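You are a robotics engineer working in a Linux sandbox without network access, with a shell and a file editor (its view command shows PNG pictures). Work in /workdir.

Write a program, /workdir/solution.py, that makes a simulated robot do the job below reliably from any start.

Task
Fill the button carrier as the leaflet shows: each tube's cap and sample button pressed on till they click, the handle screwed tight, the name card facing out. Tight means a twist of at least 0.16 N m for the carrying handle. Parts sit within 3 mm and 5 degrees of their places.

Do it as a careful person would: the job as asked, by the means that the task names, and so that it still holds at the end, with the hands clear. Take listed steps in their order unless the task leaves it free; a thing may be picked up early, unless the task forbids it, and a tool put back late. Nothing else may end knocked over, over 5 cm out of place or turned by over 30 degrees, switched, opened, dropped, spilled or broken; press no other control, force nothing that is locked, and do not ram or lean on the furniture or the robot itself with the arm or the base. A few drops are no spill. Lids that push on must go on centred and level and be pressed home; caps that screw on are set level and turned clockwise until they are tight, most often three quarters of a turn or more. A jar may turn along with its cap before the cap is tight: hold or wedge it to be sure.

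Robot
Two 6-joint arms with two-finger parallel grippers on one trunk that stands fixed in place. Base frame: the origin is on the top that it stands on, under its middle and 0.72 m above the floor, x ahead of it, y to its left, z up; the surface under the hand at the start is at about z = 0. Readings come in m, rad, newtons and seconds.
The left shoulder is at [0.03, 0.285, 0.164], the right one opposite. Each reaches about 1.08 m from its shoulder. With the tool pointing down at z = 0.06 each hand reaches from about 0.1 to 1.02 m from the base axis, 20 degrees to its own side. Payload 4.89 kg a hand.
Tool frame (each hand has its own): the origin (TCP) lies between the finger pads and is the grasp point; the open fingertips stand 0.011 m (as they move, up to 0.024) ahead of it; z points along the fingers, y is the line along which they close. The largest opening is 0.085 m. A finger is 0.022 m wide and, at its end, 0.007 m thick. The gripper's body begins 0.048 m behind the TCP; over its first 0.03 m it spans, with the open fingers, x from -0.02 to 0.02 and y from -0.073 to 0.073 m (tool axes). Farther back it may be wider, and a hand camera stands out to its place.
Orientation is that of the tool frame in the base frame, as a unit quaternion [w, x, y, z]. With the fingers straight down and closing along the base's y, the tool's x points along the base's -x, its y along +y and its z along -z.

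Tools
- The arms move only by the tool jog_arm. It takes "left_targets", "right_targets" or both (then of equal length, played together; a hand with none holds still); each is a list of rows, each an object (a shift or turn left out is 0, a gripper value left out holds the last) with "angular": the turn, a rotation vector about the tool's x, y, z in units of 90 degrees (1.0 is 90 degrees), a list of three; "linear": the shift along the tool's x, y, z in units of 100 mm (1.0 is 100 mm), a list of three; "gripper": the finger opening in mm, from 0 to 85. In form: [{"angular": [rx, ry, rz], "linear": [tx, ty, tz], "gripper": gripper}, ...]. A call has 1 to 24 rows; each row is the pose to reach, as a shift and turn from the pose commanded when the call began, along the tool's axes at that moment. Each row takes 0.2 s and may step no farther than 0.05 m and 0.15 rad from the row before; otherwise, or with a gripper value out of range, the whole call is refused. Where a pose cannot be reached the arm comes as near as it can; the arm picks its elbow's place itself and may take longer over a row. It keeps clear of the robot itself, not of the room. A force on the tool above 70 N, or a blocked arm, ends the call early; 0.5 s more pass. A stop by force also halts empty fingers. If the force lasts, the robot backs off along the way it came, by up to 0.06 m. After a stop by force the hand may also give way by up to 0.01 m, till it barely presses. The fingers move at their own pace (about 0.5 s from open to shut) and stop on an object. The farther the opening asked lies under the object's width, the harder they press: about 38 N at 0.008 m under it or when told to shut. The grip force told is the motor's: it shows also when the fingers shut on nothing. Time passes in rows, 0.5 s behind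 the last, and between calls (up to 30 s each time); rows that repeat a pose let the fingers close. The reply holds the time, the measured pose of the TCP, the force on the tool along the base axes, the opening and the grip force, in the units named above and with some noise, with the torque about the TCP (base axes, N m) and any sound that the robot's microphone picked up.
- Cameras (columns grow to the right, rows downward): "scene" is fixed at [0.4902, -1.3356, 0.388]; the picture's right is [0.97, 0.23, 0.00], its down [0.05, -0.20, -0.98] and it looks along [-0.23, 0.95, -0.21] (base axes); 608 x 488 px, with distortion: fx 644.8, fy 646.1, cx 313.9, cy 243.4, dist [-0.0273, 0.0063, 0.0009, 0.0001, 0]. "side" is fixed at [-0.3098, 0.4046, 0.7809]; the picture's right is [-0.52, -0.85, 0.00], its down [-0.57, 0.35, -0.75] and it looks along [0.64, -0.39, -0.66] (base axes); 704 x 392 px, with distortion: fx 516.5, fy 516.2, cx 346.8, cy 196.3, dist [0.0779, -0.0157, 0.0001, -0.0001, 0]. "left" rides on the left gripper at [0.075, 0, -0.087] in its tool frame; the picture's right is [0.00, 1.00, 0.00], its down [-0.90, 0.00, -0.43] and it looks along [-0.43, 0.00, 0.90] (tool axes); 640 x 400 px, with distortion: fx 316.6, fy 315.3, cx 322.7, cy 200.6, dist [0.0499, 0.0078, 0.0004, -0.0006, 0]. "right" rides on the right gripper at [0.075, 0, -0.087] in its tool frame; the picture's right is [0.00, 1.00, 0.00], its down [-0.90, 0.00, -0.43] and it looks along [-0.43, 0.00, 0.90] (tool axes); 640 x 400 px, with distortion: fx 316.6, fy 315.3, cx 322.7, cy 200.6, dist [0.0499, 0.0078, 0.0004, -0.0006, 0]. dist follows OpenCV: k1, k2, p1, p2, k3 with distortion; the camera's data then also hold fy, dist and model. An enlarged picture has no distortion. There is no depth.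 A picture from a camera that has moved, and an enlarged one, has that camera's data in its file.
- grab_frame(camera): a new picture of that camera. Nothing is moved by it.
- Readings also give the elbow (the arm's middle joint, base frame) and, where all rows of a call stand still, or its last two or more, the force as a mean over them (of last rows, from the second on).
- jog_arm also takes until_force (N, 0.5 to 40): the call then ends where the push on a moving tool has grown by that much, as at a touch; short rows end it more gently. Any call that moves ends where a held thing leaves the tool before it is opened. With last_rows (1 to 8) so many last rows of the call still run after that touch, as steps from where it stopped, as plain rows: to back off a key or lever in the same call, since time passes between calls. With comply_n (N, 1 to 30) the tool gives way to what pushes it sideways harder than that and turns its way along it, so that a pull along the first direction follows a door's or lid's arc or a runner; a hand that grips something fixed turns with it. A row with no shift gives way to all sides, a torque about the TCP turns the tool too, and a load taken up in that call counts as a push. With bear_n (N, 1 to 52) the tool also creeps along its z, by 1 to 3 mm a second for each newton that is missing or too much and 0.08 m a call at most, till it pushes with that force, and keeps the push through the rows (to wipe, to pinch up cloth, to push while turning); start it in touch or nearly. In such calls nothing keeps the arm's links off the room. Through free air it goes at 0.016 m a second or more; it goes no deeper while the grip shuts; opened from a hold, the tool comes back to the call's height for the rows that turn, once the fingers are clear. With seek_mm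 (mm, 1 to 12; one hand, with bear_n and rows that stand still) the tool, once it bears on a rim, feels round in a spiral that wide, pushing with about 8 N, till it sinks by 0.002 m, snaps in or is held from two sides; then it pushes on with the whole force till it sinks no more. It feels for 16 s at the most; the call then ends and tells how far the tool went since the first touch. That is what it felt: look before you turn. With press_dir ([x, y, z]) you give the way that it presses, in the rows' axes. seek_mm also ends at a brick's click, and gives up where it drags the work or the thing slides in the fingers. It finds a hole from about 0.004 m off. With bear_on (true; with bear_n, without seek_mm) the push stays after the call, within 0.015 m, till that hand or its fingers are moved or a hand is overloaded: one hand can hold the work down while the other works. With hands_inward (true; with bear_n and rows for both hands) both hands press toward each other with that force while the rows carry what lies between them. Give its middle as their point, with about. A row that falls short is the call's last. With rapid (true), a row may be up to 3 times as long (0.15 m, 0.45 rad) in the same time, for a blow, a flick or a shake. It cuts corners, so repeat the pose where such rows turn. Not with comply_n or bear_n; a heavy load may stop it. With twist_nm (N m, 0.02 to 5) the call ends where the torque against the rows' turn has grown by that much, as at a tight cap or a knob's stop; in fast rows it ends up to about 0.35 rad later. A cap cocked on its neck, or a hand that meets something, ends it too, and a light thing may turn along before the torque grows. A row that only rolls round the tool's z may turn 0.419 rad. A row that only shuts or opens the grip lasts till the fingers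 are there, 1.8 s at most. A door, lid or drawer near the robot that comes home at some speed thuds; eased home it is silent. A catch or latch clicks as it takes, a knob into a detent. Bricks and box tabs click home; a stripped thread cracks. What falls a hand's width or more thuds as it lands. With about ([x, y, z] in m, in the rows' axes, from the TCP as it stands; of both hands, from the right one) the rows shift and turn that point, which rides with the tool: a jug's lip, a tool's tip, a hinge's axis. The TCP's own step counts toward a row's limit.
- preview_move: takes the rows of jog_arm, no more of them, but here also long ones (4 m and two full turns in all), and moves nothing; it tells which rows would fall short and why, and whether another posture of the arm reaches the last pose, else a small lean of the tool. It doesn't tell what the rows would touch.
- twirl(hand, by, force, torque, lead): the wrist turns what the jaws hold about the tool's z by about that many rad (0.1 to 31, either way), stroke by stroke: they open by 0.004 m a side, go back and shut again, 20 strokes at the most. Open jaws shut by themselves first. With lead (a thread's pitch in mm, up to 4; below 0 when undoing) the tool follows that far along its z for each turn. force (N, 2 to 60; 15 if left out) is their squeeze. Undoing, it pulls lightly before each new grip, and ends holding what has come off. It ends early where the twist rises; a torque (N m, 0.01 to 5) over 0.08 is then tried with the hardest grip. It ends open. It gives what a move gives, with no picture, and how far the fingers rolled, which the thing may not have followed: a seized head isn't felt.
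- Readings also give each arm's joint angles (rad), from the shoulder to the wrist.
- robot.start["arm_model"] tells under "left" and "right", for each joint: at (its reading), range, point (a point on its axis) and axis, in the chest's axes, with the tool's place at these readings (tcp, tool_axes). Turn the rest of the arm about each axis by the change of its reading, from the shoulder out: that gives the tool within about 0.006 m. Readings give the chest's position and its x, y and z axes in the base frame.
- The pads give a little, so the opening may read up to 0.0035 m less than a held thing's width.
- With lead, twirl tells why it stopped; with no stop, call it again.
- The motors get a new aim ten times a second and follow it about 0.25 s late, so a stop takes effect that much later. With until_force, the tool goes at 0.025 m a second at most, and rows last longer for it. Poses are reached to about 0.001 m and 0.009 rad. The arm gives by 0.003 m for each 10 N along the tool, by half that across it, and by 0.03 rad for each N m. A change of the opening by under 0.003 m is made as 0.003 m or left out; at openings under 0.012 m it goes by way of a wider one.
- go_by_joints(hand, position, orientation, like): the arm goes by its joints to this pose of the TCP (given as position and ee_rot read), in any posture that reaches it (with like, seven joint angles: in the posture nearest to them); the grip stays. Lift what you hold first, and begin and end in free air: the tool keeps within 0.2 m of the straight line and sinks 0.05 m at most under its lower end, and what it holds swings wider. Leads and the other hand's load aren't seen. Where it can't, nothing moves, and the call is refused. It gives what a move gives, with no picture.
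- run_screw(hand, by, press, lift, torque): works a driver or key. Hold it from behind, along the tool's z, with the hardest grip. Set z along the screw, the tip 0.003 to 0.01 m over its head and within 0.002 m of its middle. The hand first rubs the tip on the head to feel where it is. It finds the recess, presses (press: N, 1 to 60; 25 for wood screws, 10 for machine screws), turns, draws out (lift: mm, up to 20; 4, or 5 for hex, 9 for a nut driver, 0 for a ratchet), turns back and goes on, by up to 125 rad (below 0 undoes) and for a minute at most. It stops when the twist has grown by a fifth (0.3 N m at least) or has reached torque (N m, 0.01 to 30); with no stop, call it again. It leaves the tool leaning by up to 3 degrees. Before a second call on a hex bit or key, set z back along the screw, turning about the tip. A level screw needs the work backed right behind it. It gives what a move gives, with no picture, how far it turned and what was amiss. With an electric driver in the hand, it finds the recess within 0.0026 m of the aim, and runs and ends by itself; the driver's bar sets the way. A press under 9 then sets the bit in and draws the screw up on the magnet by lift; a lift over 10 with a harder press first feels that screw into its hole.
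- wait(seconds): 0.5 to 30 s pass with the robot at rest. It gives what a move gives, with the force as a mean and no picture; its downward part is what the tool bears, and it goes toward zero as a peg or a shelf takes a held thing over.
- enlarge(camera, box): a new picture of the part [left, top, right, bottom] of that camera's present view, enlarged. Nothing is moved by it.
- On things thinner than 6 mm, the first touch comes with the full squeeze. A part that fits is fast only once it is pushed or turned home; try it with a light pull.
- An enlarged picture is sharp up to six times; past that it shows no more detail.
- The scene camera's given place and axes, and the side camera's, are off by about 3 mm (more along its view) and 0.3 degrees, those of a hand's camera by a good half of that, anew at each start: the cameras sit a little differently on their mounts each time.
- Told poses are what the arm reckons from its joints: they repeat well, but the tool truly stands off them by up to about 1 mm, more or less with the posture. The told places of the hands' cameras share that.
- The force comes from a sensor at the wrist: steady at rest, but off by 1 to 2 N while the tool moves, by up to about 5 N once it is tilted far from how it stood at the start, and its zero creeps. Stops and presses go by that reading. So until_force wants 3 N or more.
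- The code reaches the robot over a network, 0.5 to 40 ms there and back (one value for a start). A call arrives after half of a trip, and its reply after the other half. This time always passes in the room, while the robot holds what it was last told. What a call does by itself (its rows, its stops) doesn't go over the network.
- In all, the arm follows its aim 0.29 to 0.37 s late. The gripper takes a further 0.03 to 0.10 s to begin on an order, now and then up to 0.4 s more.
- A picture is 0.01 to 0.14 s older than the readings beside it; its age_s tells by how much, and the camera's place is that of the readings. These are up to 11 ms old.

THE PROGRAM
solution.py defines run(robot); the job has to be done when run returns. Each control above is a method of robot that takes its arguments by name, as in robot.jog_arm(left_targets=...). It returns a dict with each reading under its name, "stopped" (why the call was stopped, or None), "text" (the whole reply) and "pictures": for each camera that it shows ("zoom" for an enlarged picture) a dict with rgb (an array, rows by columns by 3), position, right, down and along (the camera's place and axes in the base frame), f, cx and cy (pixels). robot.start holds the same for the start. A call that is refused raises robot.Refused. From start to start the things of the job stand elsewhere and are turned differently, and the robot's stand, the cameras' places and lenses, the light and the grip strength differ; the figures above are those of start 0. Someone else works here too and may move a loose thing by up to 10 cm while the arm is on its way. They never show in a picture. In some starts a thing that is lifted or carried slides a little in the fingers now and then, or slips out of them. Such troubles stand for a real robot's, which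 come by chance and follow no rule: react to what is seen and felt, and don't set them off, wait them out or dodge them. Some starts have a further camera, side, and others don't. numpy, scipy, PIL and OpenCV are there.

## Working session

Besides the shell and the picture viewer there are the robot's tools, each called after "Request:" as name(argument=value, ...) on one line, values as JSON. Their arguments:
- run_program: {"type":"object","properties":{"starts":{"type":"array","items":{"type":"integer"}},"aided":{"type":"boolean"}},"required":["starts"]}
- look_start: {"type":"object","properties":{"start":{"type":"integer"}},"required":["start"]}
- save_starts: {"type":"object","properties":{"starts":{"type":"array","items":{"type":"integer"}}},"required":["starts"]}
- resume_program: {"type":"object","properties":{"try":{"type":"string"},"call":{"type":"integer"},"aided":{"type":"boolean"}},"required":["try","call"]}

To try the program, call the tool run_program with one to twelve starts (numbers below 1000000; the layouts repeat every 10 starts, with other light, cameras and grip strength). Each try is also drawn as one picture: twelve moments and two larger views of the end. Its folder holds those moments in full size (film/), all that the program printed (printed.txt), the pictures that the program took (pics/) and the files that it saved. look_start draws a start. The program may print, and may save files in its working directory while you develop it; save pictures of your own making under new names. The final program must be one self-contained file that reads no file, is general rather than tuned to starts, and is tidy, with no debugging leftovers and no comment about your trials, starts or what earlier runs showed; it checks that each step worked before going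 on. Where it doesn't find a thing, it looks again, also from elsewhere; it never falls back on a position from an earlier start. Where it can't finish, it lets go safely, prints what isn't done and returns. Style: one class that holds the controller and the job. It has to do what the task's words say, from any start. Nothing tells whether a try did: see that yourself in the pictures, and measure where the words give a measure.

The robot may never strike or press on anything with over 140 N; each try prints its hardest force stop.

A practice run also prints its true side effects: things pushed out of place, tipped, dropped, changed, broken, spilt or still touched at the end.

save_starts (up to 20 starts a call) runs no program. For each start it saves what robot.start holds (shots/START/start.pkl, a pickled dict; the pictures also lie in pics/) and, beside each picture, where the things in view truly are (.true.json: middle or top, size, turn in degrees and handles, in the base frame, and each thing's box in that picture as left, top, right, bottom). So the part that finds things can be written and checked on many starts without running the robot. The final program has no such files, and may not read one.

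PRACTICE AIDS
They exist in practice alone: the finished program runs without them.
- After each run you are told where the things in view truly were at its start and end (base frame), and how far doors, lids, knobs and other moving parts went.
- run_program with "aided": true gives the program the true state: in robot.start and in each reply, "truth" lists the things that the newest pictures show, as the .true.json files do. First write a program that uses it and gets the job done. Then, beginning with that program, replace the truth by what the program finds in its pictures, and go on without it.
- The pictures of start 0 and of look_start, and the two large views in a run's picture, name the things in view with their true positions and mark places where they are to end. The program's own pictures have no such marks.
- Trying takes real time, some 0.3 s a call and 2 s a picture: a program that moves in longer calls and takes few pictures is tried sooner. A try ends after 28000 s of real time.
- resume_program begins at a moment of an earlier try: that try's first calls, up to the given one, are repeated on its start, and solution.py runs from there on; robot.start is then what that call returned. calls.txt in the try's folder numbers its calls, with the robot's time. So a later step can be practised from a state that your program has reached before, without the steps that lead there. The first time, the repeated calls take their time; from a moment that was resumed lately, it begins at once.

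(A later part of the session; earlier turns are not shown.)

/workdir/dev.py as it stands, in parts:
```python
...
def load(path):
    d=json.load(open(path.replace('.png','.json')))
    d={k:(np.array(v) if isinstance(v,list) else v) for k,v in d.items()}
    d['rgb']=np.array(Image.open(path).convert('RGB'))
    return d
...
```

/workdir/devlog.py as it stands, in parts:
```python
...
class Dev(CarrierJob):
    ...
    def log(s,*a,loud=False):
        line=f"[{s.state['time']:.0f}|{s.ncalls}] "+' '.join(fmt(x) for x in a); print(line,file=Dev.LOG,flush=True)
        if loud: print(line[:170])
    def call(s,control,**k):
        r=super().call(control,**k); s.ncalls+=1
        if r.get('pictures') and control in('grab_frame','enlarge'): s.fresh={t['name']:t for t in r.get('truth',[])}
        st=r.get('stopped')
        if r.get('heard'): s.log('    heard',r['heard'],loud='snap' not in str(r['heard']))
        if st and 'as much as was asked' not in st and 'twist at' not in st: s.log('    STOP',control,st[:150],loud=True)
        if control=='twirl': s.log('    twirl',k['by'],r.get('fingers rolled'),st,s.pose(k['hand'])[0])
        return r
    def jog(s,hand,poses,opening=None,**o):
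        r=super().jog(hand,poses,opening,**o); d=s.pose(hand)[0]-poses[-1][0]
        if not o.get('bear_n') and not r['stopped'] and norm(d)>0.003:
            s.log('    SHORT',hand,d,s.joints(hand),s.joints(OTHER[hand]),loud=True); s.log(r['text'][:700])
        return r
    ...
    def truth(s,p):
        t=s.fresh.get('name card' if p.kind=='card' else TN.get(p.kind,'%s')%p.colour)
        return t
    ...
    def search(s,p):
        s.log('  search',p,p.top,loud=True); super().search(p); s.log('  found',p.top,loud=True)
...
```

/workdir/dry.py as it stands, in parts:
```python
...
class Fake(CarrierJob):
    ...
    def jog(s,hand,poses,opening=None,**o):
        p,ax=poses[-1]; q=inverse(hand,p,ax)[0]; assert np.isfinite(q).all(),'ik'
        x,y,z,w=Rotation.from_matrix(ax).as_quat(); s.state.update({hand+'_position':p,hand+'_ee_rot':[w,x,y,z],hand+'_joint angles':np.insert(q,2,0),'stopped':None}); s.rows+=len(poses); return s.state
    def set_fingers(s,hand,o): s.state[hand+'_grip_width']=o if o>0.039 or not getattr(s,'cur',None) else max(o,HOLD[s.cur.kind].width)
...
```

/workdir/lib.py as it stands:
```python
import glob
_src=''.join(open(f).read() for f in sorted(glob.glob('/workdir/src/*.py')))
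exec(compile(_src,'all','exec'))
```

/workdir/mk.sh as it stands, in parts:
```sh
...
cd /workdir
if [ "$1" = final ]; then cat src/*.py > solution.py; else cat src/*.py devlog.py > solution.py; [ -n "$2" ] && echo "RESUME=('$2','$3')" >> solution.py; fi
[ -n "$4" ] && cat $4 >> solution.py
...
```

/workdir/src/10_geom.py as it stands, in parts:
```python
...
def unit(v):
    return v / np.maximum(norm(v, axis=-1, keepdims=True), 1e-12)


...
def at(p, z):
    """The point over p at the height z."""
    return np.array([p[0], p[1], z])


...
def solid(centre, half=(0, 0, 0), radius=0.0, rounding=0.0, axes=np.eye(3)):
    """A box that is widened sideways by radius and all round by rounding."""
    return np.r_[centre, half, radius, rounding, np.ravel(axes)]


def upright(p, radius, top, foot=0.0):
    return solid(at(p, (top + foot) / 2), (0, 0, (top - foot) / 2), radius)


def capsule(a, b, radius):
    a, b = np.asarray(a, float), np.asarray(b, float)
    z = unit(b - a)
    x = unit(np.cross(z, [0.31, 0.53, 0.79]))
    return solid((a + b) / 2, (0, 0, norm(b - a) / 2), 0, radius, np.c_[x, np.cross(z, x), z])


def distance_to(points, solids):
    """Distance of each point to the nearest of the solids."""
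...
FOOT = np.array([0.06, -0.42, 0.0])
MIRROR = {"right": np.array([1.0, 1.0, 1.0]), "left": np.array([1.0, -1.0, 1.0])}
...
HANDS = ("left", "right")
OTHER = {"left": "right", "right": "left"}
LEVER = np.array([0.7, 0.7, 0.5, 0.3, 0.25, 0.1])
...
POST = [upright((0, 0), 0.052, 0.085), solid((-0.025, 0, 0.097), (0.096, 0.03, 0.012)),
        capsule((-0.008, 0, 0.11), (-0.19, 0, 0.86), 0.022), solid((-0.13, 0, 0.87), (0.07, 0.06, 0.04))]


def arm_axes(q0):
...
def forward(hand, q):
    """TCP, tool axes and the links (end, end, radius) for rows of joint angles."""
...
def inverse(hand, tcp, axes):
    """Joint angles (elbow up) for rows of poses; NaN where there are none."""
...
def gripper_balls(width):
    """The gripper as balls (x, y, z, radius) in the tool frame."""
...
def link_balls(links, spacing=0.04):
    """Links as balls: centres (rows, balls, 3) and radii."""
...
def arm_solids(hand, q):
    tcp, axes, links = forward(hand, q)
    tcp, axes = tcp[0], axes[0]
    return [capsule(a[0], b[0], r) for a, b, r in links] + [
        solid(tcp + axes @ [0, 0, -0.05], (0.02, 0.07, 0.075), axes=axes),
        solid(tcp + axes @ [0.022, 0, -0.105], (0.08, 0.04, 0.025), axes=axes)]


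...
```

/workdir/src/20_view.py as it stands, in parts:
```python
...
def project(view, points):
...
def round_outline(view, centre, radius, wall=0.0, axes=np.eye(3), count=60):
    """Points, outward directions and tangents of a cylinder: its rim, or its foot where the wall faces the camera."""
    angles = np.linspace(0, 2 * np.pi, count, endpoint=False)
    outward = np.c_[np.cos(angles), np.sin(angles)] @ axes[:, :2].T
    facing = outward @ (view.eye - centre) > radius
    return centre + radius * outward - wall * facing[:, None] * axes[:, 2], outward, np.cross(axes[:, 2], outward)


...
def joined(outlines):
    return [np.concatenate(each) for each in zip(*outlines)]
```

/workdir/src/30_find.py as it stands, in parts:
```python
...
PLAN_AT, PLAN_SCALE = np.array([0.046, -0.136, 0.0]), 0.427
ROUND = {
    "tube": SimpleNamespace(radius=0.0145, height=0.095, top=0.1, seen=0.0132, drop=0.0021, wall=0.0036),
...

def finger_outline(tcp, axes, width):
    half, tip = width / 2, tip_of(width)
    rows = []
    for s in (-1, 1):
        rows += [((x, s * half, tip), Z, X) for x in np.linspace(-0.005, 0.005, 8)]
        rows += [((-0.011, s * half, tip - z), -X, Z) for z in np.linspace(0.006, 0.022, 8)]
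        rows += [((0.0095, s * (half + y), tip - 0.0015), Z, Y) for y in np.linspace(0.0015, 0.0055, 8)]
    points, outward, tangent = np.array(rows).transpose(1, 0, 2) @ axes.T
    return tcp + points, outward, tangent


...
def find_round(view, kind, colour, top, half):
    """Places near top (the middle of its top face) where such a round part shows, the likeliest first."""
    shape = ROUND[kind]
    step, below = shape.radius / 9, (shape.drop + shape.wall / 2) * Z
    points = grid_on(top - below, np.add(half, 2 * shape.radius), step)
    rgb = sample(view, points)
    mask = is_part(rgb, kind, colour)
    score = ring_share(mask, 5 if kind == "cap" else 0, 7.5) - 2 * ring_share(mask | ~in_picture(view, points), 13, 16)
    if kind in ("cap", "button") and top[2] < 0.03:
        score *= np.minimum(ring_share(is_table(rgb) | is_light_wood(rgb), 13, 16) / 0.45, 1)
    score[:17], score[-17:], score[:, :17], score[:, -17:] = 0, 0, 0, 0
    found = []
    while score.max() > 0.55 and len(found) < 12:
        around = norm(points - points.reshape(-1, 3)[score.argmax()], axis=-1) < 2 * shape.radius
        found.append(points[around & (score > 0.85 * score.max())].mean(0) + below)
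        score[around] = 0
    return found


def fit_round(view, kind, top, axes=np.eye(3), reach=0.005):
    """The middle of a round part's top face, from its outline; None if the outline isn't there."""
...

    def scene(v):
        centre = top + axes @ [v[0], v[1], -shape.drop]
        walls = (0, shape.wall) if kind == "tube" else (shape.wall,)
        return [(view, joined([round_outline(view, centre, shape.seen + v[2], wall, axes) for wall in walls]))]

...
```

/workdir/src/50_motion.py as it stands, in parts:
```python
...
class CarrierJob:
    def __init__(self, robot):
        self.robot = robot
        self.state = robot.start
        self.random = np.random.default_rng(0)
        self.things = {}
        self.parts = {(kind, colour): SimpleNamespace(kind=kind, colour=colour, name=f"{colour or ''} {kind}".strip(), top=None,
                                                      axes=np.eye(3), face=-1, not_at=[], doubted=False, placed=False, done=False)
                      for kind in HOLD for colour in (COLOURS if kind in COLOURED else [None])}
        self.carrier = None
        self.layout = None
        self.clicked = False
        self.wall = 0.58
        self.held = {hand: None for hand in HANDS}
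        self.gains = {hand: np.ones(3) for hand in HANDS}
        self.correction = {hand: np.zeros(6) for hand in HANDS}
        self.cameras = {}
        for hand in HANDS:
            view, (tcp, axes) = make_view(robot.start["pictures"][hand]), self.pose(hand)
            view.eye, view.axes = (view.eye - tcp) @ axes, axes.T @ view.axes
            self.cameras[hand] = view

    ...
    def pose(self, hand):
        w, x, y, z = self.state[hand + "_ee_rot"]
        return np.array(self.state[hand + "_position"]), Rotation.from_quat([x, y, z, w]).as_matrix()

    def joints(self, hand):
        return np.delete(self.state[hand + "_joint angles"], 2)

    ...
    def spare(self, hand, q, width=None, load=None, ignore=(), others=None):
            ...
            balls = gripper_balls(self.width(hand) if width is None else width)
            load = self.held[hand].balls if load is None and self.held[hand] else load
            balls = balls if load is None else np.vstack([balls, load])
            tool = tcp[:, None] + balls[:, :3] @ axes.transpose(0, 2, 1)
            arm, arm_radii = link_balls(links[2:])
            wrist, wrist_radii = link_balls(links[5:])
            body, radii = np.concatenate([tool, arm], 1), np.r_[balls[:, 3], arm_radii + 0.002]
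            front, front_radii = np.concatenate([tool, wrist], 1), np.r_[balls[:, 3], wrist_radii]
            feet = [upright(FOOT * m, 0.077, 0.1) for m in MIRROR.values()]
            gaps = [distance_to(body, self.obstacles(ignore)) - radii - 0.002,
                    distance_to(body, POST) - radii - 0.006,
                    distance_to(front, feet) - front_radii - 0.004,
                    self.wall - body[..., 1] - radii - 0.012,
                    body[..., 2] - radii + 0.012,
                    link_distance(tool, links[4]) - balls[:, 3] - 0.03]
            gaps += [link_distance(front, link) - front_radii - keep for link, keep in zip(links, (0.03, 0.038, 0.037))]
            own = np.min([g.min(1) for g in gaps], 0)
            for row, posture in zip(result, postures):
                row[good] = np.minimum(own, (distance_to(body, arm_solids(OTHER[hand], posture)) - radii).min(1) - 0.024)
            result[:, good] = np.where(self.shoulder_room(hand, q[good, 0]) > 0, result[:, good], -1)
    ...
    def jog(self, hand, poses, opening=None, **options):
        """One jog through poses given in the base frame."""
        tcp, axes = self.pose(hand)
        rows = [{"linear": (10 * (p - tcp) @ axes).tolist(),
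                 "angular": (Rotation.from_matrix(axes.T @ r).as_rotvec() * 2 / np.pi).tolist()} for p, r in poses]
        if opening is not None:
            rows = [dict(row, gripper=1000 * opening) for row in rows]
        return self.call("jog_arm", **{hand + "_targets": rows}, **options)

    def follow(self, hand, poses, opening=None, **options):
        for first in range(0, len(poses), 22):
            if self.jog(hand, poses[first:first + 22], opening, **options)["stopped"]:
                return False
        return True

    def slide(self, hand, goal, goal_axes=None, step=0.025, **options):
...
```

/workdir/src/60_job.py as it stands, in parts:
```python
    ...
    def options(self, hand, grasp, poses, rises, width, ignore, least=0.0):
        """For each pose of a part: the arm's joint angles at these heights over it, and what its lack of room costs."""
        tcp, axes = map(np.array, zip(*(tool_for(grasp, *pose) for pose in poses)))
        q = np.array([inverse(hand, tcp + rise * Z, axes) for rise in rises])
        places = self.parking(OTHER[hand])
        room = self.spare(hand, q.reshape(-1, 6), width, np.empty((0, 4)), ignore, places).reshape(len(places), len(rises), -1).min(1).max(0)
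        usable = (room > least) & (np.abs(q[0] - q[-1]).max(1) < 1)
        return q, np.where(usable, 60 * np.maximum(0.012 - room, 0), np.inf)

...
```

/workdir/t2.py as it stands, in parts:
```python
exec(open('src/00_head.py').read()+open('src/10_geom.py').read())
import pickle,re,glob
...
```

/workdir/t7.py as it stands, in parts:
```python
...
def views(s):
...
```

```bash
cd /workdir && cat > t18.py <<'E'
from lib import *
import pickle,re
np.set_printoptions(precision=3,suppress=True,linewidth=170)
D=pickle.load(open('runs/018_start30/prev.pkl','rb')); B=[]
for e in D:
    m=re.search(r'row (\d+): ([^;]*); short by ([\d.]+) m',e['text'])
    if not m: print('no',e['text'][:100]); continue
    i=int(m[1])-1
    if i<6 or 'body' not in m[2]: print('other',i,m[2]); continue
    p,ax=e['poses'][i]; d=unit(e['poses'][-1][0]-e['poses'][5][0]); p=p-float(m[3])*d
    B.append((e['hand'],inverse(e['hand'],p,ax)[0],e['qo'],p,ax))
pickle.dump(B,open('bound.pkl','wb'))
rows=[]
for hand,q,qo,p,ax in B:
    tcp,axes,links=forward(hand,q); balls=gripper_balls(0.053); tool=tcp[:,None]+balls[:,:3]@axes.transpose(0,2,1)
    S=arm_solids(OTHER[hand],qo); feet=[upright(FOOT*m,0.077,0.1) for m in MIRROR.values()]
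    g=[(distance_to(tool,[s])-balls[:,3]).min() for s in S[:3]]+[(distance_to(tool,feet)-balls[:,3]).min()]
    w=[(distance_to(link_balls([l],0.01)[0],[s])-l[2]).min() for l in links[5:] for s in S[:3]]
    k=(distance_to(tool,S[:3])-balls[:,3])[0].argmin()
    rows.append(np.r_[qo[0],p[2],np.degrees(np.arcsin(np.hypot(*ax[:2,2]))),min(g[:3]),np.argmin(g[:3]),g[3],min(w),np.argmin(w),balls[k,:3]])
R=np.array(rows); m=np.minimum(R[:,3],R[:,6]); print(len(R),np.percentile(m,[0,5,25,50,75,95,100]))
for r in R[np.argsort(-m)][:30]: print(r)
print('..')
for r in R[np.argsort(-m)][30::14]: print(r)
E
python3 t18.py
```

```text
other 3 joint 6 at its end (1 is at the shoulder)
other 4 joint 6 at its end (1 is at the shoulder)
other 16 the arm would meet the other arm
other 4 joint 6 at its end (1 is at the shoulder)
other 12 the arm would meet the other arm
other 14 the arm would meet the other arm
other 3 joint 6 at its end (1 is at the shoulder)
other 13 the arm would meet the other arm
other 5 joint 6 at its end (1 is at the shoulder)
other 4 joint 6 at its end (1 is at the shoulder)
other 11 the arm would meet the other arm
other 5 joint 6 at its end (1 is at the shoulder)
other 4 joint 6 at its end (1 is at the shoulder)
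other 14 the arm would meet the other arm
other 4 joint 6 at its end (1 is at the shoulder)
other 5 joint 6 at its end (1 is at the shoulder)
other 4 joint 6 at its end (1 is at the shoulder)
other 16 the arm would meet the other arm
other 10 the arm would meet the other arm
other 4 joint 6 at its end (1 is at the shoulder)
other 17 the arm would meet the other arm
other 15 the arm would meet the other arm
other 3 joint 6 at its end (1 is at the shoulder)
other 3 joint 6 at its end (1 is at the shoulder)
other 3 joint 6 at its end (1 is at the shoulder)
other 5 joint 6 at its end (1 is at the shoulder)
other 5 joint 6 at its end (1 is at the shoulder)
other 4 joint 6 at its end (1 is at the shoulder)
other 4 joint 6 at its end (1 is at the shoulder)
other 15 the arm would meet the other arm
other 11 the arm would meet the other arm
other 5 joint 6 at its end (1 is at the shoulder)
other 15 the arm would meet the other arm
other 4 joint 6 at its end (1 is at the shoulder)
other 4 joint 6 at its end (1 is at the shoulder)
other 13 the arm would meet the other arm
other 5 joint 6 at its end (1 is at the shoulder)
other 4 joint 6 at its end (1 is at the shoulder)
other 5 joint 6 at its end (1 is at the shoulder)
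other 4 joint 6 at its end (1 is at the shoulder)
other 4 joint 6 at its end (1 is at the shoulder)
other 13 the arm would meet the other arm
other 12 the arm would meet the other arm
other 5 joint 6 at its end (1 is at the shoulder)
other 3 joint 6 at its end (1 is at the shoulder)
other 3 joint 6 at its end (1 is at the shoulder)
other 5 joint 6 at its end (1 is at the shoulder)
other 15 the arm would meet the other arm
other 4 joint 6 at its end (1 is at the shoulder)
other 3 joint 6 at its end (1 is at the shoulder)
other 13 the arm would meet the other arm
other 4 joint 6 at its end (1 is at the shoulder)
other 4 joint 6 at its end (1 is at the shoulder)
other 3 joint 6 at its end (1 is at the shoulder)
other 17 the arm would meet the other arm
other 13 the arm would meet the other arm
other 4 joint 6 at its end (1 is at the shoulder)
other 13 the arm would meet the other arm
other 5 joint 6 at its end (1 is at the shoulder)
other 5 joint 6 at its end (1 is at the shoulder)
other 5 joint 6 at its end (1 is at the shoulder)
other 4 joint 6 at its end (1 is at the shoulder)
other 14 the arm would meet the other arm
other 3 joint 6 at its end (1 is at the shoulder)
other 3 joint 6 at its end (1 is at the shoulder)
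other 5 joint 6 at its end (1 is at the shoulder)
other 5 joint 3 at its end (1 is at the shoulder)
other 14 the arm would meet the other arm
other 5 joint 6 at its end (1 is at the shoulder)
other 4 joint 6 at its end (1 is at the shoulder)
other 15 the arm would meet the other arm
other 5 joint 6 at its end (1 is at the shoulder)
other 15 the arm would meet the other arm
other 5 joint 6 at its end (1 is at the shoulder)
other 11 the arm would meet the other arm
other 5 joint 6 at its end (1 is at the shoulder)
other 3 joint 6 at its end (1 is at the shoulder)
other 5 joint 6 at its end (1 is at the shoulder)
other 11 the arm would meet the other arm
other 5 the arm would meet the other arm
other 5 joint 6 at its end (1 is at the shoulder)
other 5 joint 6 at its end (1 is at the shoulder)
other 13 the arm would meet the other arm
other 4 joint 6 at its end (1 is at the shoulder)
other 5 joint 6 at its end (1 is at the shoulder)
other 5 joint 6 at its end (1 is at the shoulder)
other 15 the arm would meet the other arm
other 13 the arm would meet the other arm
other 4 joint 6 at its end (1 is at the shoulder)
other 5 joint 6 at its end (1 is at the shoulder)
other 4 joint 6 at its end (1 is at the shoulder)
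other 13 the arm would meet the other arm
other 16 the arm would meet the other arm
other 10 the arm would meet the other arm
other 5 joint 6 at its end (1 is at the shoulder)
other 3 joint 6 at its end (1 is at the shoulder)
other 3 joint 6 at its end (1 is at the shoulder)
other 12 the arm would meet the other arm
other 5 joint 6 at its end (1 is at the shoulder)
other 4 joint 6 at its end (1 is at the shoulder)
other 4 joint 6 at its end (1 is at the shoulder)
other 13 the arm would meet the other arm
other 4 joint 6 at its end (1 is at the shoulder)
other 5 joint 6 at its end (1 is at the shoulder)
other 5 joint 6 at its end (1 is at the shoulder)
other 4 joint 6 at its end (1 is at the shoulder)
other 4 joint 6 at its end (1 is at the shoulder)
other 14 the arm would meet the other arm
other 4 joint 6 at its end (1 is at the shoulder)
other 4 joint 6 at its end (1 is at the shoulder)
other 5 joint 6 at its end (1 is at the shoulder)
other 12 the arm would meet the other arm
other 4 joint 6 at its end (1 is at the shoulder)
other 5 joint 6 at its end (1 is at the shoulder)
other 4 joint 6 at its end (1 is at the shoulder)
other 12 the arm would meet the other arm
other 5 joint 6 at its end (1 is at the shoulder)
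other 13 the arm would meet the other arm
other 15 the arm would meet the other arm
other 4 joint 6 at its end (1 is at the shoulder)
other 10 the arm would meet the other arm
other 5 joint 3 at its end (1 is at the shoulder)
other 12 the arm would meet the other arm
other 5 joint 6 at its end (1 is at the shoulder)
other 5 joint 6 at its end (1 is at the shoulder)
other 11 the arm would meet the other arm
other 4 joint 6 at its end (1 is at the shoulder)
other 4 joint 6 at its end (1 is at the shoulder)
other 4 joint 6 at its end (1 is at the shoulder)
other 14 the arm would meet the other arm
other 14 the arm would meet the other arm
other 15 the arm would meet the other arm
other 5 joint 6 at its end (1 is at the shoulder)
other 12 the arm would meet the other arm
other 3 joint 6 at its end (1 is at the shoulder)
other 4 joint 6 at its end (1 is at the shoulder)
other 4 joint 6 at its end (1 is at the shoulder)
other 10 the arm would meet the other arm
other 5 joint 6 at its end (1 is at the shoulder)
other 4 joint 6 at its end (1 is at the shoulder)
other 4 joint 6 at its end (1 is at the shoulder)
other 14 the arm would meet the other arm
other 3 joint 6 at its end (1 is at the shoulder)
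other 4 joint 6 at its end (1 is at the shoulder)
other 13 the arm would meet the other arm
other 11 the arm would meet the other arm
other 11 the arm would meet the other arm
other 5 joint 6 at its end (1 is at the shoulder)
other 16 the arm would meet the other arm
other 13 the arm would meet the other arm
other 4 joint 6 at its end (1 is at the shoulder)
other 10 the arm would meet the other arm
other 5 joint 6 at its end (1 is at the shoulder)
other 5 joint 6 at its end (1 is at the shoulder)
other 3 joint 6 at its end (1 is at the shoulder)
other 3 joint 6 at its end (1 is at the shoulder)
other 12 the arm would meet the other arm
other 4 joint 6 at its end (1 is at the shoulder)
other 3 joint 6 at its end (1 is at the shoulder)
other 5 joint 6 at its end (1 is at the shoulder)
other 5 joint 3, 6 at its end (1 is at the shoulder)
other 14 the arm would meet the other arm
other 4 joint 6 at its end (1 is at the shoulder)
other 11 the arm would meet the other arm
other 13 the arm would meet the other arm
other 5 joint 6 at its end (1 is at the shoulder)
other 17 the arm would meet the other arm
other 4 joint 6 at its end (1 is at the shoulder)
other 10 the arm would meet the other arm
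other 15 the arm would meet the other arm
other 13 the arm would meet the other arm
other 13 the arm would meet the other arm
other 12 the arm would meet the other arm
other 13 the arm would meet the other arm
other 11 the arm would meet the other arm
other 4 joint 6 at its end (1 is at the shoulder)
other 9 the arm would meet the other arm
other 5 joint 6 at its end (1 is at the shoulder)
other 12 the arm would meet the other arm
other 4 joint 6 at its end (1 is at the shoulder)
other 5 joint 6 at its end (1 is at the shoulder)
other 5 joint 6 at its end (1 is at the shoulder)
other 10 the arm would meet the other arm
other 11 the arm would meet the other arm
other 5 the arm would meet the other arm
other 9 the arm would meet the other arm
other 4 joint 6 at its end (1 is at the shoulder)
other 5 joint 6 at its end (1 is at the shoulder)
other 9 the arm would meet the other arm
other 15 the arm would meet the other arm
other 11 the arm would meet the other arm
other 5 joint 6 at its end (1 is at the shoulder)
other 9 the arm would meet the other arm
other 13 the arm would meet the other arm
other 4 joint 6 at its end (1 is at the shoulder)
other 13 the arm would meet the other arm
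other 5 the arm would meet the other arm
other 9 the arm would meet the other arm
other 4 joint 6 at its end (1 is at the shoulder)
other 10 the arm would meet the other arm
other 9 the arm would meet the other arm
other 5 joint 6 at its end (1 is at the shoulder)
other 4 joint 6 at its end (1 is at the shoulder)
other 12 the arm would meet the other arm
other 14 the arm would meet the other arm
other 3 joint 6 at its end (1 is at the shoulder)
other 15 the arm would meet the other arm
other 5 joint 6 at its end (1 is at the shoulder)
other 10 the arm would meet the other arm
other 4 joint 6 at its end (1 is at the shoulder)
other 4 joint 6 at its end (1 is at the shoulder)
other 12 the arm would meet the other arm
other 3 joint 6 at its end (1 is at the shoulder)
other 10 the arm would meet the other arm
other 4 joint 6 at its end (1 is at the shoulder)
other 3 joint 6 at its end (1 is at the shoulder)
other 3 joint 6 at its end (1 is at the shoulder)
other 5 joint 6 at its end (1 is at the shoulder)
other 14 the arm would meet the other arm
other 12 the arm would meet the other arm
other 13 the arm would meet the other arm
other 10 the arm would meet the other arm
other 15 the arm would meet the other arm
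other 14 the arm would meet the other arm
other 5 joint 6 at its end (1 is at the shoulder)
other 4 joint 6 at its end (1 is at the shoulder)
other 12 the arm would meet the other arm
other 5 the arm would meet the other arm
other 13 the arm would meet the other arm
other 4 joint 6 at its end (1 is at the shoulder)
other 4 joint 6 at its end (1 is at the shoulder)
other 5 the arm would meet the other arm
other 9 the arm would meet the other arm
other 9 the arm would meet the other arm
other 12 the arm would meet the other arm
other 4 joint 6 at its end (1 is at the shoulder)
other 13 the arm would meet the other arm
other 4 joint 6 at its end (1 is at the shoulder)
other 9 the arm would meet the other arm
other 4 joint 6 at its end (1 is at the shoulder)
other 4 joint 6 at its end (1 is at the shoulder)
other 15 the arm would meet the other arm
other 4 joint 6 at its end (1 is at the shoulder)
other 11 the arm would meet the other arm
other 9 the arm would meet the other arm
other 4 joint 6 at its end (1 is at the shoulder)
other 5 the arm would meet the other arm
other 3 joint 6 at its end (1 is at the shoulder)
other 5 the arm would meet the other arm
other 10 the arm would meet the other arm
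other 3 joint 6 at its end (1 is at the shoulder)
other 4 joint 6 at its end (1 is at the shoulder)
other 10 the arm would meet the other arm
other 12 the arm would meet the other arm
other 11 the arm would meet the other arm
other 4 joint 6 at its end (1 is at the shoulder)
other 5 joint 6 at its end (1 is at the shoulder)
other 10 the arm would meet the other arm
other 11 the arm would meet the other arm
other 4 joint 6 at its end (1 is at the shoulder)
other 11 the arm would meet the other arm
other 8 the arm would meet the other arm
other 10 the arm would meet the other arm
other 10 the arm would meet the other arm
other 5 the arm would meet the other arm
other 5 joint 6 at its end (1 is at the shoulder)
other 3 joint 6 at its end (1 is at the shoulder)
other 3 joint 6 at its end (1 is at the shoulder)
other 11 the arm would meet the other arm
other 12 the arm would meet the other arm
other 13 the arm would meet the other arm
other 9 the arm would meet the other arm
other 5 joint 6 at its end (1 is at the shoulder)
other 15 the arm would meet the other arm
other 3 joint 6 at its end (1 is at the shoulder)
other 4 joint 6 at its end (1 is at the shoulder)
other 10 the arm would meet the other arm
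other 5 joint 6 at its end (1 is at the shoulder)
other 4 joint 6 at its end (1 is at the shoulder)
other 11 the arm would meet the other arm
other 5 joint 6 at its end (1 is at the shoulder)
other 11 the arm would meet the other arm
other 5 the arm would meet the other arm
other 4 joint 6 at its end (1 is at the shoulder)
other 3 joint 6 at its end (1 is at the shoulder)
other 4 joint 6 at its end (1 is at the shoulder)
other 16 the arm would meet the other arm
other 5 joint 6 at its end (1 is at the shoulder)
other 13 the arm would meet the other arm
other 3 joint 6 at its end (1 is at the shoulder)
other 9 the arm would meet the other arm
other 3 joint 6 at its end (1 is at the shoulder)
other 3 joint 6 at its end (1 is at the shoulder)
other 5 joint 6 at its end (1 is at the shoulder)
other 12 the arm would meet the other arm
other 3 joint 6 at its end (1 is at the shoulder)
other 11 the arm would meet the other arm
93 [0.011 0.019 0.025 0.032 0.036 0.045 0.048]
[ 1.3    0.03  24.     0.048  0.     0.033  0.079  6.     0.006 -0.049 -0.034]
[ 0.691  0.03  36.     0.046  0.     0.031  0.081  7.    -0.006 -0.032  0.015]
[ 0.691  0.03  36.     0.046  0.     0.031  0.089  6.    -0.006 -0.049 -0.034]
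[ 1.3    0.08  36.     0.046  0.     0.031  0.104  6.    -0.006 -0.032  0.015]
[ 1.3    0.08  24.     0.045  0.     0.03   0.082  6.    -0.006 -0.032  0.015]
[ 1.3    0.08  24.     0.045  0.     0.03   0.079  6.    -0.006 -0.032  0.015]
[ 0.691  0.03  12.     0.044  0.     0.029  0.057  7.    -0.006 -0.049 -0.034]
[ 0.691  0.03  24.     0.043  0.     0.028  0.075  6.     0.006  0.062 -0.08 ]
[ 1.3    0.03  12.     0.042  0.     0.028  0.067  6.     0.006 -0.062 -0.08 ]
[ 1.3    0.03  24.     0.041  0.     0.026  0.072  6.     0.006 -0.049 -0.034]
[ 0.691  0.03  12.     0.04   0.     0.025  0.056  6.    -0.006 -0.049 -0.034]
[ 0.691  0.03  36.     0.04   0.     0.025  0.087  6.    -0.006 -0.032  0.015]
[ 0.002  0.03  36.     0.04   0.     0.025  0.057  7.    -0.006 -0.049 -0.034]
[ 0.691  0.03  24.     0.039  0.     0.024  0.07   6.    -0.006 -0.049 -0.034]
[ 1.3    0.08  24.     0.038  0.     0.031  0.071  6.    -0.042  0.    -0.094]
[ 1.3    0.08  24.     0.038  1.     0.024  0.072  6.     0.083  0.    -0.1  ]
[ 0.691  0.03  24.     0.038  0.     0.023  0.072  6.    -0.006 -0.032  0.015]
[ 0.691  0.03  24.     0.037  0.     0.022  0.069  6.    -0.006 -0.049 -0.034]
[ 0.691  0.08  24.     0.037  0.     0.022  0.072  6.    -0.006 -0.032  0.015]
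[ 1.3    0.08  24.     0.037  0.     0.03   0.081  6.     0.083  0.    -0.1  ]
[ 0.691  0.03   0.     0.036  0.     0.023  0.057  7.     0.006 -0.062 -0.08 ]
[ 0.002  0.03  36.     0.036  1.     0.026  0.04   7.    -0.006 -0.062 -0.08 ]
[ 1.3    0.08  24.     0.036  0.     0.024  0.07   6.     0.006  0.049 -0.034]
[ 0.002  0.03  24.     0.036  0.     0.021  0.045  4.     0.006  0.049 -0.034]
[ 0.002  0.03  24.     0.036  1.     0.024  0.041  4.    -0.006 -0.062 -0.08 ]
[ 0.691  0.03  24.     0.035  0.     0.02   0.043  7.     0.006 -0.062 -0.08 ]
[ 1.3    0.03  12.     0.035  0.     0.021  0.064  6.     0.006 -0.062 -0.08 ]
[ 0.002  0.03  24.     0.035  1.     0.022  0.037  4.    -0.006 -0.062 -0.08 ]
[ 1.3    0.08  24.     0.035  0.     0.02   0.07   6.    -0.006  0.032  0.015]
[ 1.3    0.03   0.     0.034  0.     0.021  0.062  6.    -0.006 -0.062 -0.08 ]
..
[ 0.691  0.03  12.     0.034  0.     0.021  0.061  6.    -0.006 -0.062 -0.08 ]
[ 0.691  0.03  36.     0.032  0.     0.017  0.069  6.    -0.006 -0.059 -0.068]
[ 0.691  0.03  24.     0.029  0.     0.014  0.057  6.     0.006 -0.062 -0.08 ]
[ 1.3    0.03  24.     0.024  0.     0.009  0.031  6.    -0.006 -0.062 -0.08 ]
[ 0.691  0.03   0.     0.019  0.     0.007  0.045  6.     0.006 -0.062 -0.08 ]
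```

```bash
cd /workdir && cat > t18.py <<'E'
from lib import *
import pickle,re
np.set_printoptions(precision=3,suppress=True,linewidth=170)
D=pickle.load(open('runs/018_start30/prev.pkl','rb')); B={'body':[],'other':[]}
for e in D:
    m=re.search(r'row (\d+): ([^;]*); short by ([\d.]+) m',e['text'])
    i=int(m[1])-1
    if i<7 or 'meet' not in m[2]: continue
    p,ax=e['poses'][i]; d=unit(e['poses'][-1][0]-e['poses'][5][0]); p=p-float(m[3])*d
    B['body' if 'body' in m[2] else 'other'].append((e['hand'],inverse(e['hand'],p,ax)[0],e['qo'],p,ax))
pickle.dump(B,open('bound.pkl','wb'))
def gaps(b,w=0.053):
    hand,q,qo,p,ax=b; tcp,axes,links=forward(hand,q); balls=gripper_balls(w); tool=tcp[:,None]+balls[:,:3]@axes.transpose(0,2,1)
    arm,r=link_balls(links[2:],0.01); return np.vstack([tool[0],arm[0]]),np.r_[balls[:,3],r],len(balls)
if __name__=='__main__':
  for k in B:
    out=[]
    for b in B[k]:
        P,r,n=gaps(b); S=arm_solids(OTHER[b[0]],b[2]); G=np.array([distance_to(P,[s])-r for s in S]); i,jx=np.unravel_index(G.argmin(),G.shape); out.append((G.min(),i,jx>=n))
    out=np.array(out); print(k,len(out))
    for i in np.unique(out[:,1]):
        for t in (0,1):
            m=(out[:,1]==i)&(out[:,2]==t)
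            if m.any(): print('  solid',i,'arm' if t else 'tool',m.sum(),np.percentile(out[m,0],[0,25,50,75,100]))
  # fit body as a vertical cylinder/box
  for w in (0.053,0.085):
   PP=[gaps(b,w) for b in B['body']]
   for name,mk,x0 in (('cyl',lambda x:solid((x[0],x[1],0),(0,0,x[2]),x[3],0),[0.06,-0.42,0.1,0.09]),('caps',lambda x:solid((x[0],x[1],0),(0,0,x[2]),0,x[3]),[0.06,-0.42,0.1,0.09]),('box',lambda x:solid((x[0],x[1],0),(x[4],x[4],x[2]),0,x[3]),[0.06,-0.42,0.1,0.02,0.07])):
    f=lambda x:np.array([(distance_to(P,[mk(x)])-r).min() for P,r,n in PP]); s=least_squares(f,x0,x_scale=0.01); print(w,name,s.x,np.percentile(s.fun,[0,10,50,90,100]))
E
python3 t18.py
```

```text
body 93
  solid 0.0 tool 75 [0.011 0.026 0.032 0.036 0.048]
  solid 0.0 arm 2 [0.02  0.021 0.022 0.022 0.023]
  solid 1.0 tool 14 [0.018 0.023 0.029 0.034 0.038]
  solid 1.0 arm 2 [0.025 0.026 0.027 0.028 0.029]
other 126
  solid 0.0 tool 54 [-0.     0.009  0.014  0.02   0.026]
  solid 0.0 arm 2 [0.015 0.016 0.016 0.016 0.016]
  solid 1.0 tool 62 [0.002 0.014 0.018 0.025 0.029]
  solid 1.0 arm 8 [0.012 0.016 0.018 0.019 0.026]
0.053 cyl [ 0.069 -0.412  0.102  0.089] [-0.013 -0.008 -0.002  0.007  0.009]
0.053 caps [ 0.059 -0.419  0.053  0.103] [-0.012 -0.007  0.     0.005  0.007]
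0.053 box [-26.92  -27.398   0.053   0.089  26.99 ] [-0.012 -0.007 -0.     0.006  0.009]
0.085 cyl [ 0.036 -0.427  0.11   0.115] [-0.01  -0.008 -0.002  0.006  0.017]
0.085 caps [ 0.042 -0.424  0.056  0.11 ] [-0.014 -0.007 -0.     0.008  0.018]
0.085 box [-0.182 -0.658  0.119 -0.013  0.342] [-0.01  -0.007 -0.     0.005  0.018]
```

```bash
cd /workdir && cat > rv.py <<'E'
from lib import *
import pickle,json,glob,os
from PIL import Image
np.set_printoptions(precision=1,suppress=True,linewidth=190)
def load(run):
    d=sorted(glob.glob(f'/workdir/runs/{run}*'))[0]; S=pickle.load(open(d+'/views.pkl','rb'))
    F=[f for f in sorted(glob.glob(d+'/pics/*.png'),key=lambda f:int(os.path.basename(f).split('_')[0])) if not os.path.basename(f).startswith('000')]
    J=[json.load(open(f[:-4]+'.json')) for f in F]; i=0; out=[]
    for e in S:
        while i<len(F) and not(norm(np.array(J[i]['position'])-e['eye'])<0.008 and abs(J[i]['f']-e['lens'][0,0])<0.01 and norm(np.array(J[i]['along'])-e['axes'][:,2])<0.01): i+=1
        if i==len(F): break
        out.append(SimpleNamespace(**e,file=F[i])); i+=1
    return out
def view(e):
    rgb=cv2.GaussianBlur(np.float32(np.asarray(Image.open(e.file).convert('RGB'))*e.gains/255),(0,0),0.7)
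    return SimpleNamespace(rgb=rgb,lens=e.lens,dist=e.dist,eye=e.eye,axes=e.axes)
def draw(v,pts,col=(0,255,0),im=None,k=1):
    if im is None: im=np.ascontiguousarray(cv2.resize(np.uint8(np.clip(v.rgb,0,1)*255),None,fx=k,fy=k,interpolation=cv2.INTER_CUBIC))
    for u in project(v,pts).reshape(-1,2): cv2.circle(im,tuple(int(x) for x in np.clip(np.rint((u+0.5)*k-0.5),-99,9999)),1,col,-1)
    return im
def save(ims,out,cols=3):
    h=max(i.shape[0] for i in ims); w=max(i.shape[1] for i in ims); W=np.zeros((h*((len(ims)+cols-1)//cols),w*min(cols,len(ims)),3),np.uint8)
    for k,i in enumerate(ims): W[k//cols*h:k//cols*h+i.shape[0],k%cols*w:k%cols*w+i.shape[1]]=i
    Image.fromarray(W).save(out)
def crop(im,v,p,r,k=1):
    u=(project(v,p)*k).astype(int); P=np.pad(im,((r,r),(r,r),(0,0))); u=np.clip(u,0,np.array(im.shape[1::-1])); return P[u[1]:u[1]+2*r,u[0]:u[0]+2*r]
E
cat > t19.py <<'E'
from rv import *
E=load('016'); ims=[]
for e in E:
    if e.now=='pink button' and e.why in('spot','check_hold','see_seated') and len(ims)<3:
        v=view(e); t=e.truth['pink sample button']; top=np.array(t['centre'])+0.0063*Z; print(e.why,e.file,t)
        if e.why=='check_hold': top=e.held[1]
        if e.why=='see_seated': top=np.array([0.2525,0.0418,0.1183])
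        else: top=fit_round(v,'button',top)
        im=None
        for r,d,c in ((0.0115,0.0016,(0,255,0)),(0.0107,0,(255,0,0)),(0.009,0,(0,0,255)),(0.0115,0.0056,(0,255,255))):
            im=draw(v,round_outline(v,top-d*Z,r,count=24)[0],c,im,2)
        ims.append(crop(im,v,top,220,2))
save(ims,'v/m.png')
E
python3 t19.py
```

```text
spot /workdir/runs/016_start30/pics/308_zoom.png {'name': 'pink sample button', 'centre': [0.302, -0.297, 0.018], 'size': [0.023, 0.023, 0.013], 'yaw': -177.0, 'tilt': 0, 'foot_top_z': [0.011, 0.024]}
check_hold /workdir/runs/016_start30/pics/315_zoom.png {'name': 'pink sample button', 'centre': [0.252, 0.043, 0.173], 'size': [0.023, 0.023, 0.013], 'yaw': -162.0, 'tilt': 0, 'foot_top_z': [0.166, 0.179]}
see_seated /workdir/runs/016_start30/pics/322_zoom.png {'name': 'pink sample button', 'centre': [0.252, 0.042, 0.112], 'size': [0.023, 0.023, 0.013], 'yaw': -161.0, 'tilt': 0, 'foot_top_z': [0.106, 0.119]}
```

View /workdir/v/m.png

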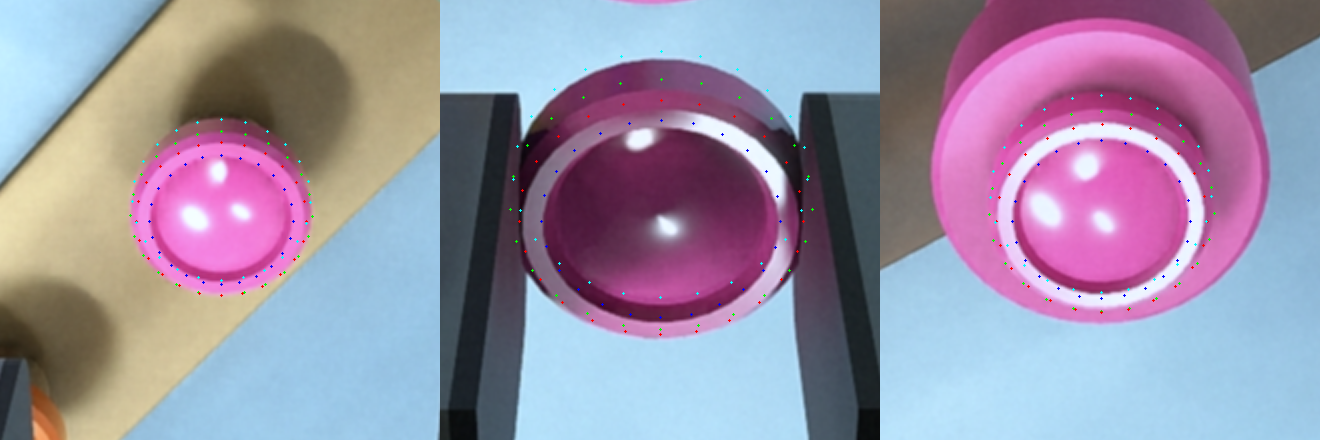

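```bash
cd /workdir && python3 - <<'E'
p='src/30_find.py'; s=open(p).read()
a=s.index('ROUND = {'); b=s.index('def finger_outline')
s=s[:a]+'''# Round parts: radius, height, the height of the top at the start, and the rings that show in a picture.
# A ring is its radius, its depth under the top, and how far its wall goes down from there.
ROUND = {
    "tube": SimpleNamespace(radius=0.0145, height=0.095, top=0.1, rings=[(0.0132, 0.0021, 0.0036), (0.0132, 0.0021, 0)]),
    "cap": SimpleNamespace(radius=0.0185, height=0.019, top=0.019, rings=[(0.018, 0.001, 0.017)]),
    "button": SimpleNamespace(radius=0.0115, height=0.013, top=0.024, rings=[(0.0113, 0.001, 0.0037), (0.0089, 0, 0)]),
    "handle": SimpleNamespace(radius=0.016, height=0.141, top=0.148, rings=[(0.016, 0.004, 0.006)])}


'''+s[b:]
s=s.replace("step, below = shape.radius / 9, (shape.drop + shape.wall / 2) * Z","step, below = shape.radius / 9, np.dot(shape.rings[0], [0, 1, 0.5]) * Z")
s=s.replace('''    shape = ROUND[kind]

    def scene(v):
        centre = top + axes @ [v[0], v[1], -shape.drop]
        walls = (0, shape.wall) if kind == "tube" else (shape.wall,)
        return [(view, joined([round_outline(view, centre, shape.seen + v[2], wall, axes) for wall in walls]))]
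''','''    def scene(v):
        return [(view, joined([round_outline(view, top + axes @ [v[0], v[1], -depth], radius + v[2], wall, axes)
                               for radius, depth, wall in ROUND[kind].rings]))]
''')
open(p,'w').write(s)
p='src/10_geom.py'; s=open(p).read()
s=s.replace('''solid((-0.13, 0, 0.87), (0.07, 0.06, 0.04))]
''','''solid((-0.13, 0, 0.87), (0.07, 0.06, 0.04))]
FEET = [capsule(FOOT * m, FOOT * m + 0.053 * Z, 0.103) for m in MIRROR.values()]
''')
open(p,'w').write(s)
p='src/50_motion.py'; s=open(p).read()
s=s.replace('''            feet = [upright(FOOT * m, 0.077, 0.1) for m in MIRROR.values()]
''','').replace("distance_to(front, feet) - front_radii - 0.004","distance_to(front, FEET) - front_radii - 0.002")
s=s.replace('''        return self.call("jog_arm", **{hand + "_targets": rows}, **options)

    def follow(self, hand, poses, opening=None, **options):
        for first in range(0, len(poses), 22):
            if self.jog(hand, poses[first:first + 22], opening, **options)["stopped"]:
                return False
        return True
''','''        reply = self.call("jog_arm", **{hand + "_targets": rows}, **options)
        if "out of reach" in reply["text"] and norm(self.pose(hand)[0] - poses[-1][0]) > 0.002:
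            self.barred[hand].append(self.joints(hand))
            return False
        return not reply["stopped"]

    def follow(self, hand, poses, opening=None, **options):
        return all(self.jog(hand, poses[first:first + 22], opening, **options) for first in range(0, len(poses), 22))
''').replace('"""One jog through poses given in the base frame."""','"""One jog through poses given in the base frame; False if it is stopped or falls short."""')
s=s.replace("        self.gains = {","        self.barred = {hand: [] for hand in HANDS}\n        self.gains = {")
open(p,'w').write(s)
p='src/60_job.py'; s=open(p).read()
s=s.replace('''        return q, np.where(usable''','''        for posture in self.barred[hand]:
            usable &= (np.abs(q - posture) @ LEVER).min(0) > 0.06
        return q, np.where(usable''')
open(p,'w').write(s)
s=open('devlog.py').read()
s=s.replace("if not o.get('bear_n') and not r['stopped'] and norm(d)>0.003:","if 'out of reach' in s.state['text']:").replace("s.log(r['text'][:700])","s.log([l for l in s.state['text'].split('\\n') if 'reach' in l])")
open('devlog.py','w').write(s)
s=open('dry.py').read().replace("s.rows+=len(poses); return s.state","s.rows+=len(poses); return True"); open('dry.py','w').write(s)
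E
cat > t19.py <<'E'
from rv import *
from t7 import views
E=load('016')
for e in E:
    if e.now=='pink button' and e.why in('spot','check_hold','see_seated'):
        v=view(e); t=e.truth['pink sample button']; top=np.array(t['centre'])+0.0063*Z
        if e.why=='check_hold': top=e.held[1]
        if e.why=='see_seated': top=np.array([0.2522,0.042,0.1183])
        r=fit_round(v,'button',top); print(e.why,None if r is None else (r-top)*1e3,fit_round.last[0]*1e3,fit_round.last[1:])
    if e.why=='sight_seat' and e.now=='pink button':
        r=fit_round(view(e),'button',np.array([0.2522,0.042,0.1183])); print('no button',r,fit_round.last)
for s in range(20,30):
    V,T,D=views(s)
    for k in V:
        if k in T and 'sample' in k:
            F=find_round(V[k],'button',k.split()[0],at(T[k]['centre'],0.024),0.02); f=fit_round(V[k],'button',F[0]) if F else None
            print(s,k,None if f is None else (f-T[k]["centre"])[:2]*1e3,fit_round.last[0][2]*1e3,fit_round.last[1:])
E
python3 t19.py; ./mk.sh dev; python3 - <<'E'
import pickle,glob,json,numpy as np
for n in range(10):
    T={}
    for f in glob.glob(f'/workdir/shots/{n}/**/*.true.json',recursive=True):
        d=json.load(open(f)); d=d if isinstance(d,list) else d.get('things',d)
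        for t in d: T[t['name']]=t
    print(n,[(k[:2],round(np.hypot(t['centre'][0]-0.06,t['centre'][1]+0.42),3)) for k,t in T.items() if k.endswith('cap') and np.hypot(t['centre'][0]-0.06,t['centre'][1]+0.42)<0.16])
E
```

```text
spot [-0.1  0.1  0. ] [-0.1  0.1 -0.1] (np.float64(0.85), np.float32(2.380074))
check_hold [-0.7  0.3  0. ] [-0.7  0.3 -0.1] (np.float64(0.8416666666666667), np.float32(3.1967025))
no button None (array([ 0., -0.,  0.]), np.float64(0.175), np.float32(4.4345613))
see_seated [-0.2 -0.1  0. ] [-0.2 -0.1 -0.1] (np.float64(0.7916666666666666), np.float32(2.4195743))
see_seated [0. 0. 0.] [ 0.  0. -0.] (np.float64(0.775), np.float32(2.4659462))
see_seated [0. 0. 0.] [ 0.  0. -0.] (np.float64(0.8), np.float32(2.443443))
see_seated [ 0.3 -0.1  0. ] [ 0.3 -0.1 -0.1] (np.float64(0.7583333333333333), np.float32(2.3803566))
see_seated [-0.2 -0.1  0. ] [-0.2 -0.1 -0.1] (np.float64(0.7833333333333333), np.float32(2.4400716))
20 yellow sample button [-1.2  0.6] -0.08089322634278331 (np.float64(1.0), np.float32(3.0366902))
20 teal sample button [-0.1  0.5] -0.14087533476546032 (np.float64(1.0), np.float32(3.557062))
21 pink sample button [ 0.9 -0.1] 0.0 (np.float64(1.0), np.float32(3.4658248))
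21 yellow sample button [1.1 0.1] -1.1692117808456033e-14 (np.float64(1.0), np.float32(3.1291244))
22 blue sample button [0.2 1.1] 6.486321454632756e-16 (np.float64(0.975), np.float32(3.9900892))
22 yellow sample button [-0.4  1.3] -0.14287585518339407 (np.float64(1.0), np.float32(3.5468311))
23 pink sample button [-0.3  1.3] 9.35279726324735e-15 (np.float64(1.0), np.float32(3.2219276))
23 blue sample button [0.3 0.2] 0.0 (np.float64(1.0), np.float32(3.6190457))
24 teal sample button [-0.4 -1.2] -0.09145465607236963 (np.float64(1.0), np.float32(3.885909))
24 pink sample button [-0.3 -1. ] 0.07060947880595886 (np.float64(0.9916666666666667), np.float32(3.4224067))
25 blue sample button [ 1.1 -0.2] 1.0264003338822983e-15 (np.float64(0.9833333333333333), np.float32(3.7195375))
25 yellow sample button [ 0.4 -0. ] -0.0388949251055705 (np.float64(1.0), np.float32(3.2242963))
26 blue sample button [-0.2  0. ] 0.0 (np.float64(1.0), np.float32(3.8342626))
26 yellow sample button [-0.2  0.1] -1.4652125137236856e-14 (np.float64(1.0), np.float32(3.4600635))
27 pink sample button [0.5 0.1] 0.025720375966427456 (np.float64(1.0), np.float32(3.5859668))
27 blue sample button [0.3 0.2] 0.0 (np.float64(0.9333333333333333), np.float32(3.7533133))
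28 blue sample button [1.3 0.4] 1.2355669995632286e-14 (np.float64(0.9833333333333333), np.float32(4.009274))
28 teal sample button [0.6 0.6] -9.39327920653034e-15 (np.float64(1.0), np.float32(3.984267))
29 pink sample button [-0.2 -0.5] 1.3475364442307222e-14 (np.float64(0.9416666666666667), np.float32(3.3977466))
29 yellow sample button [-0.2  0.1] -1.0993040707606333e-14 (np.float64(0.9666666666666667), np.float32(3.1207044))
0 [('ye', np.float64(0.118)), ('bl', np.float64(0.148))]
1 [('ye', np.float64(0.124)), ('pu', np.float64(0.15))]
2 [('ye', np.float64(0.111)), ('pu', np.float64(0.141))]
3 [('ye', np.float64(0.116))]
4 [('ye', np.float64(0.139)), ('pu', np.float64(0.144))]
5 [('ye', np.float64(0.125)), ('bl', np.float64(0.107)), ('pu', np.float64(0.132))]
6 [('ye', np.float64(0.111))]
7 [('ye', np.float64(0.127))]
8 [('ye', np.float64(0.123)), ('pu', np.float64(0.159))]
9 [('ye', np.float64(0.114))]
```

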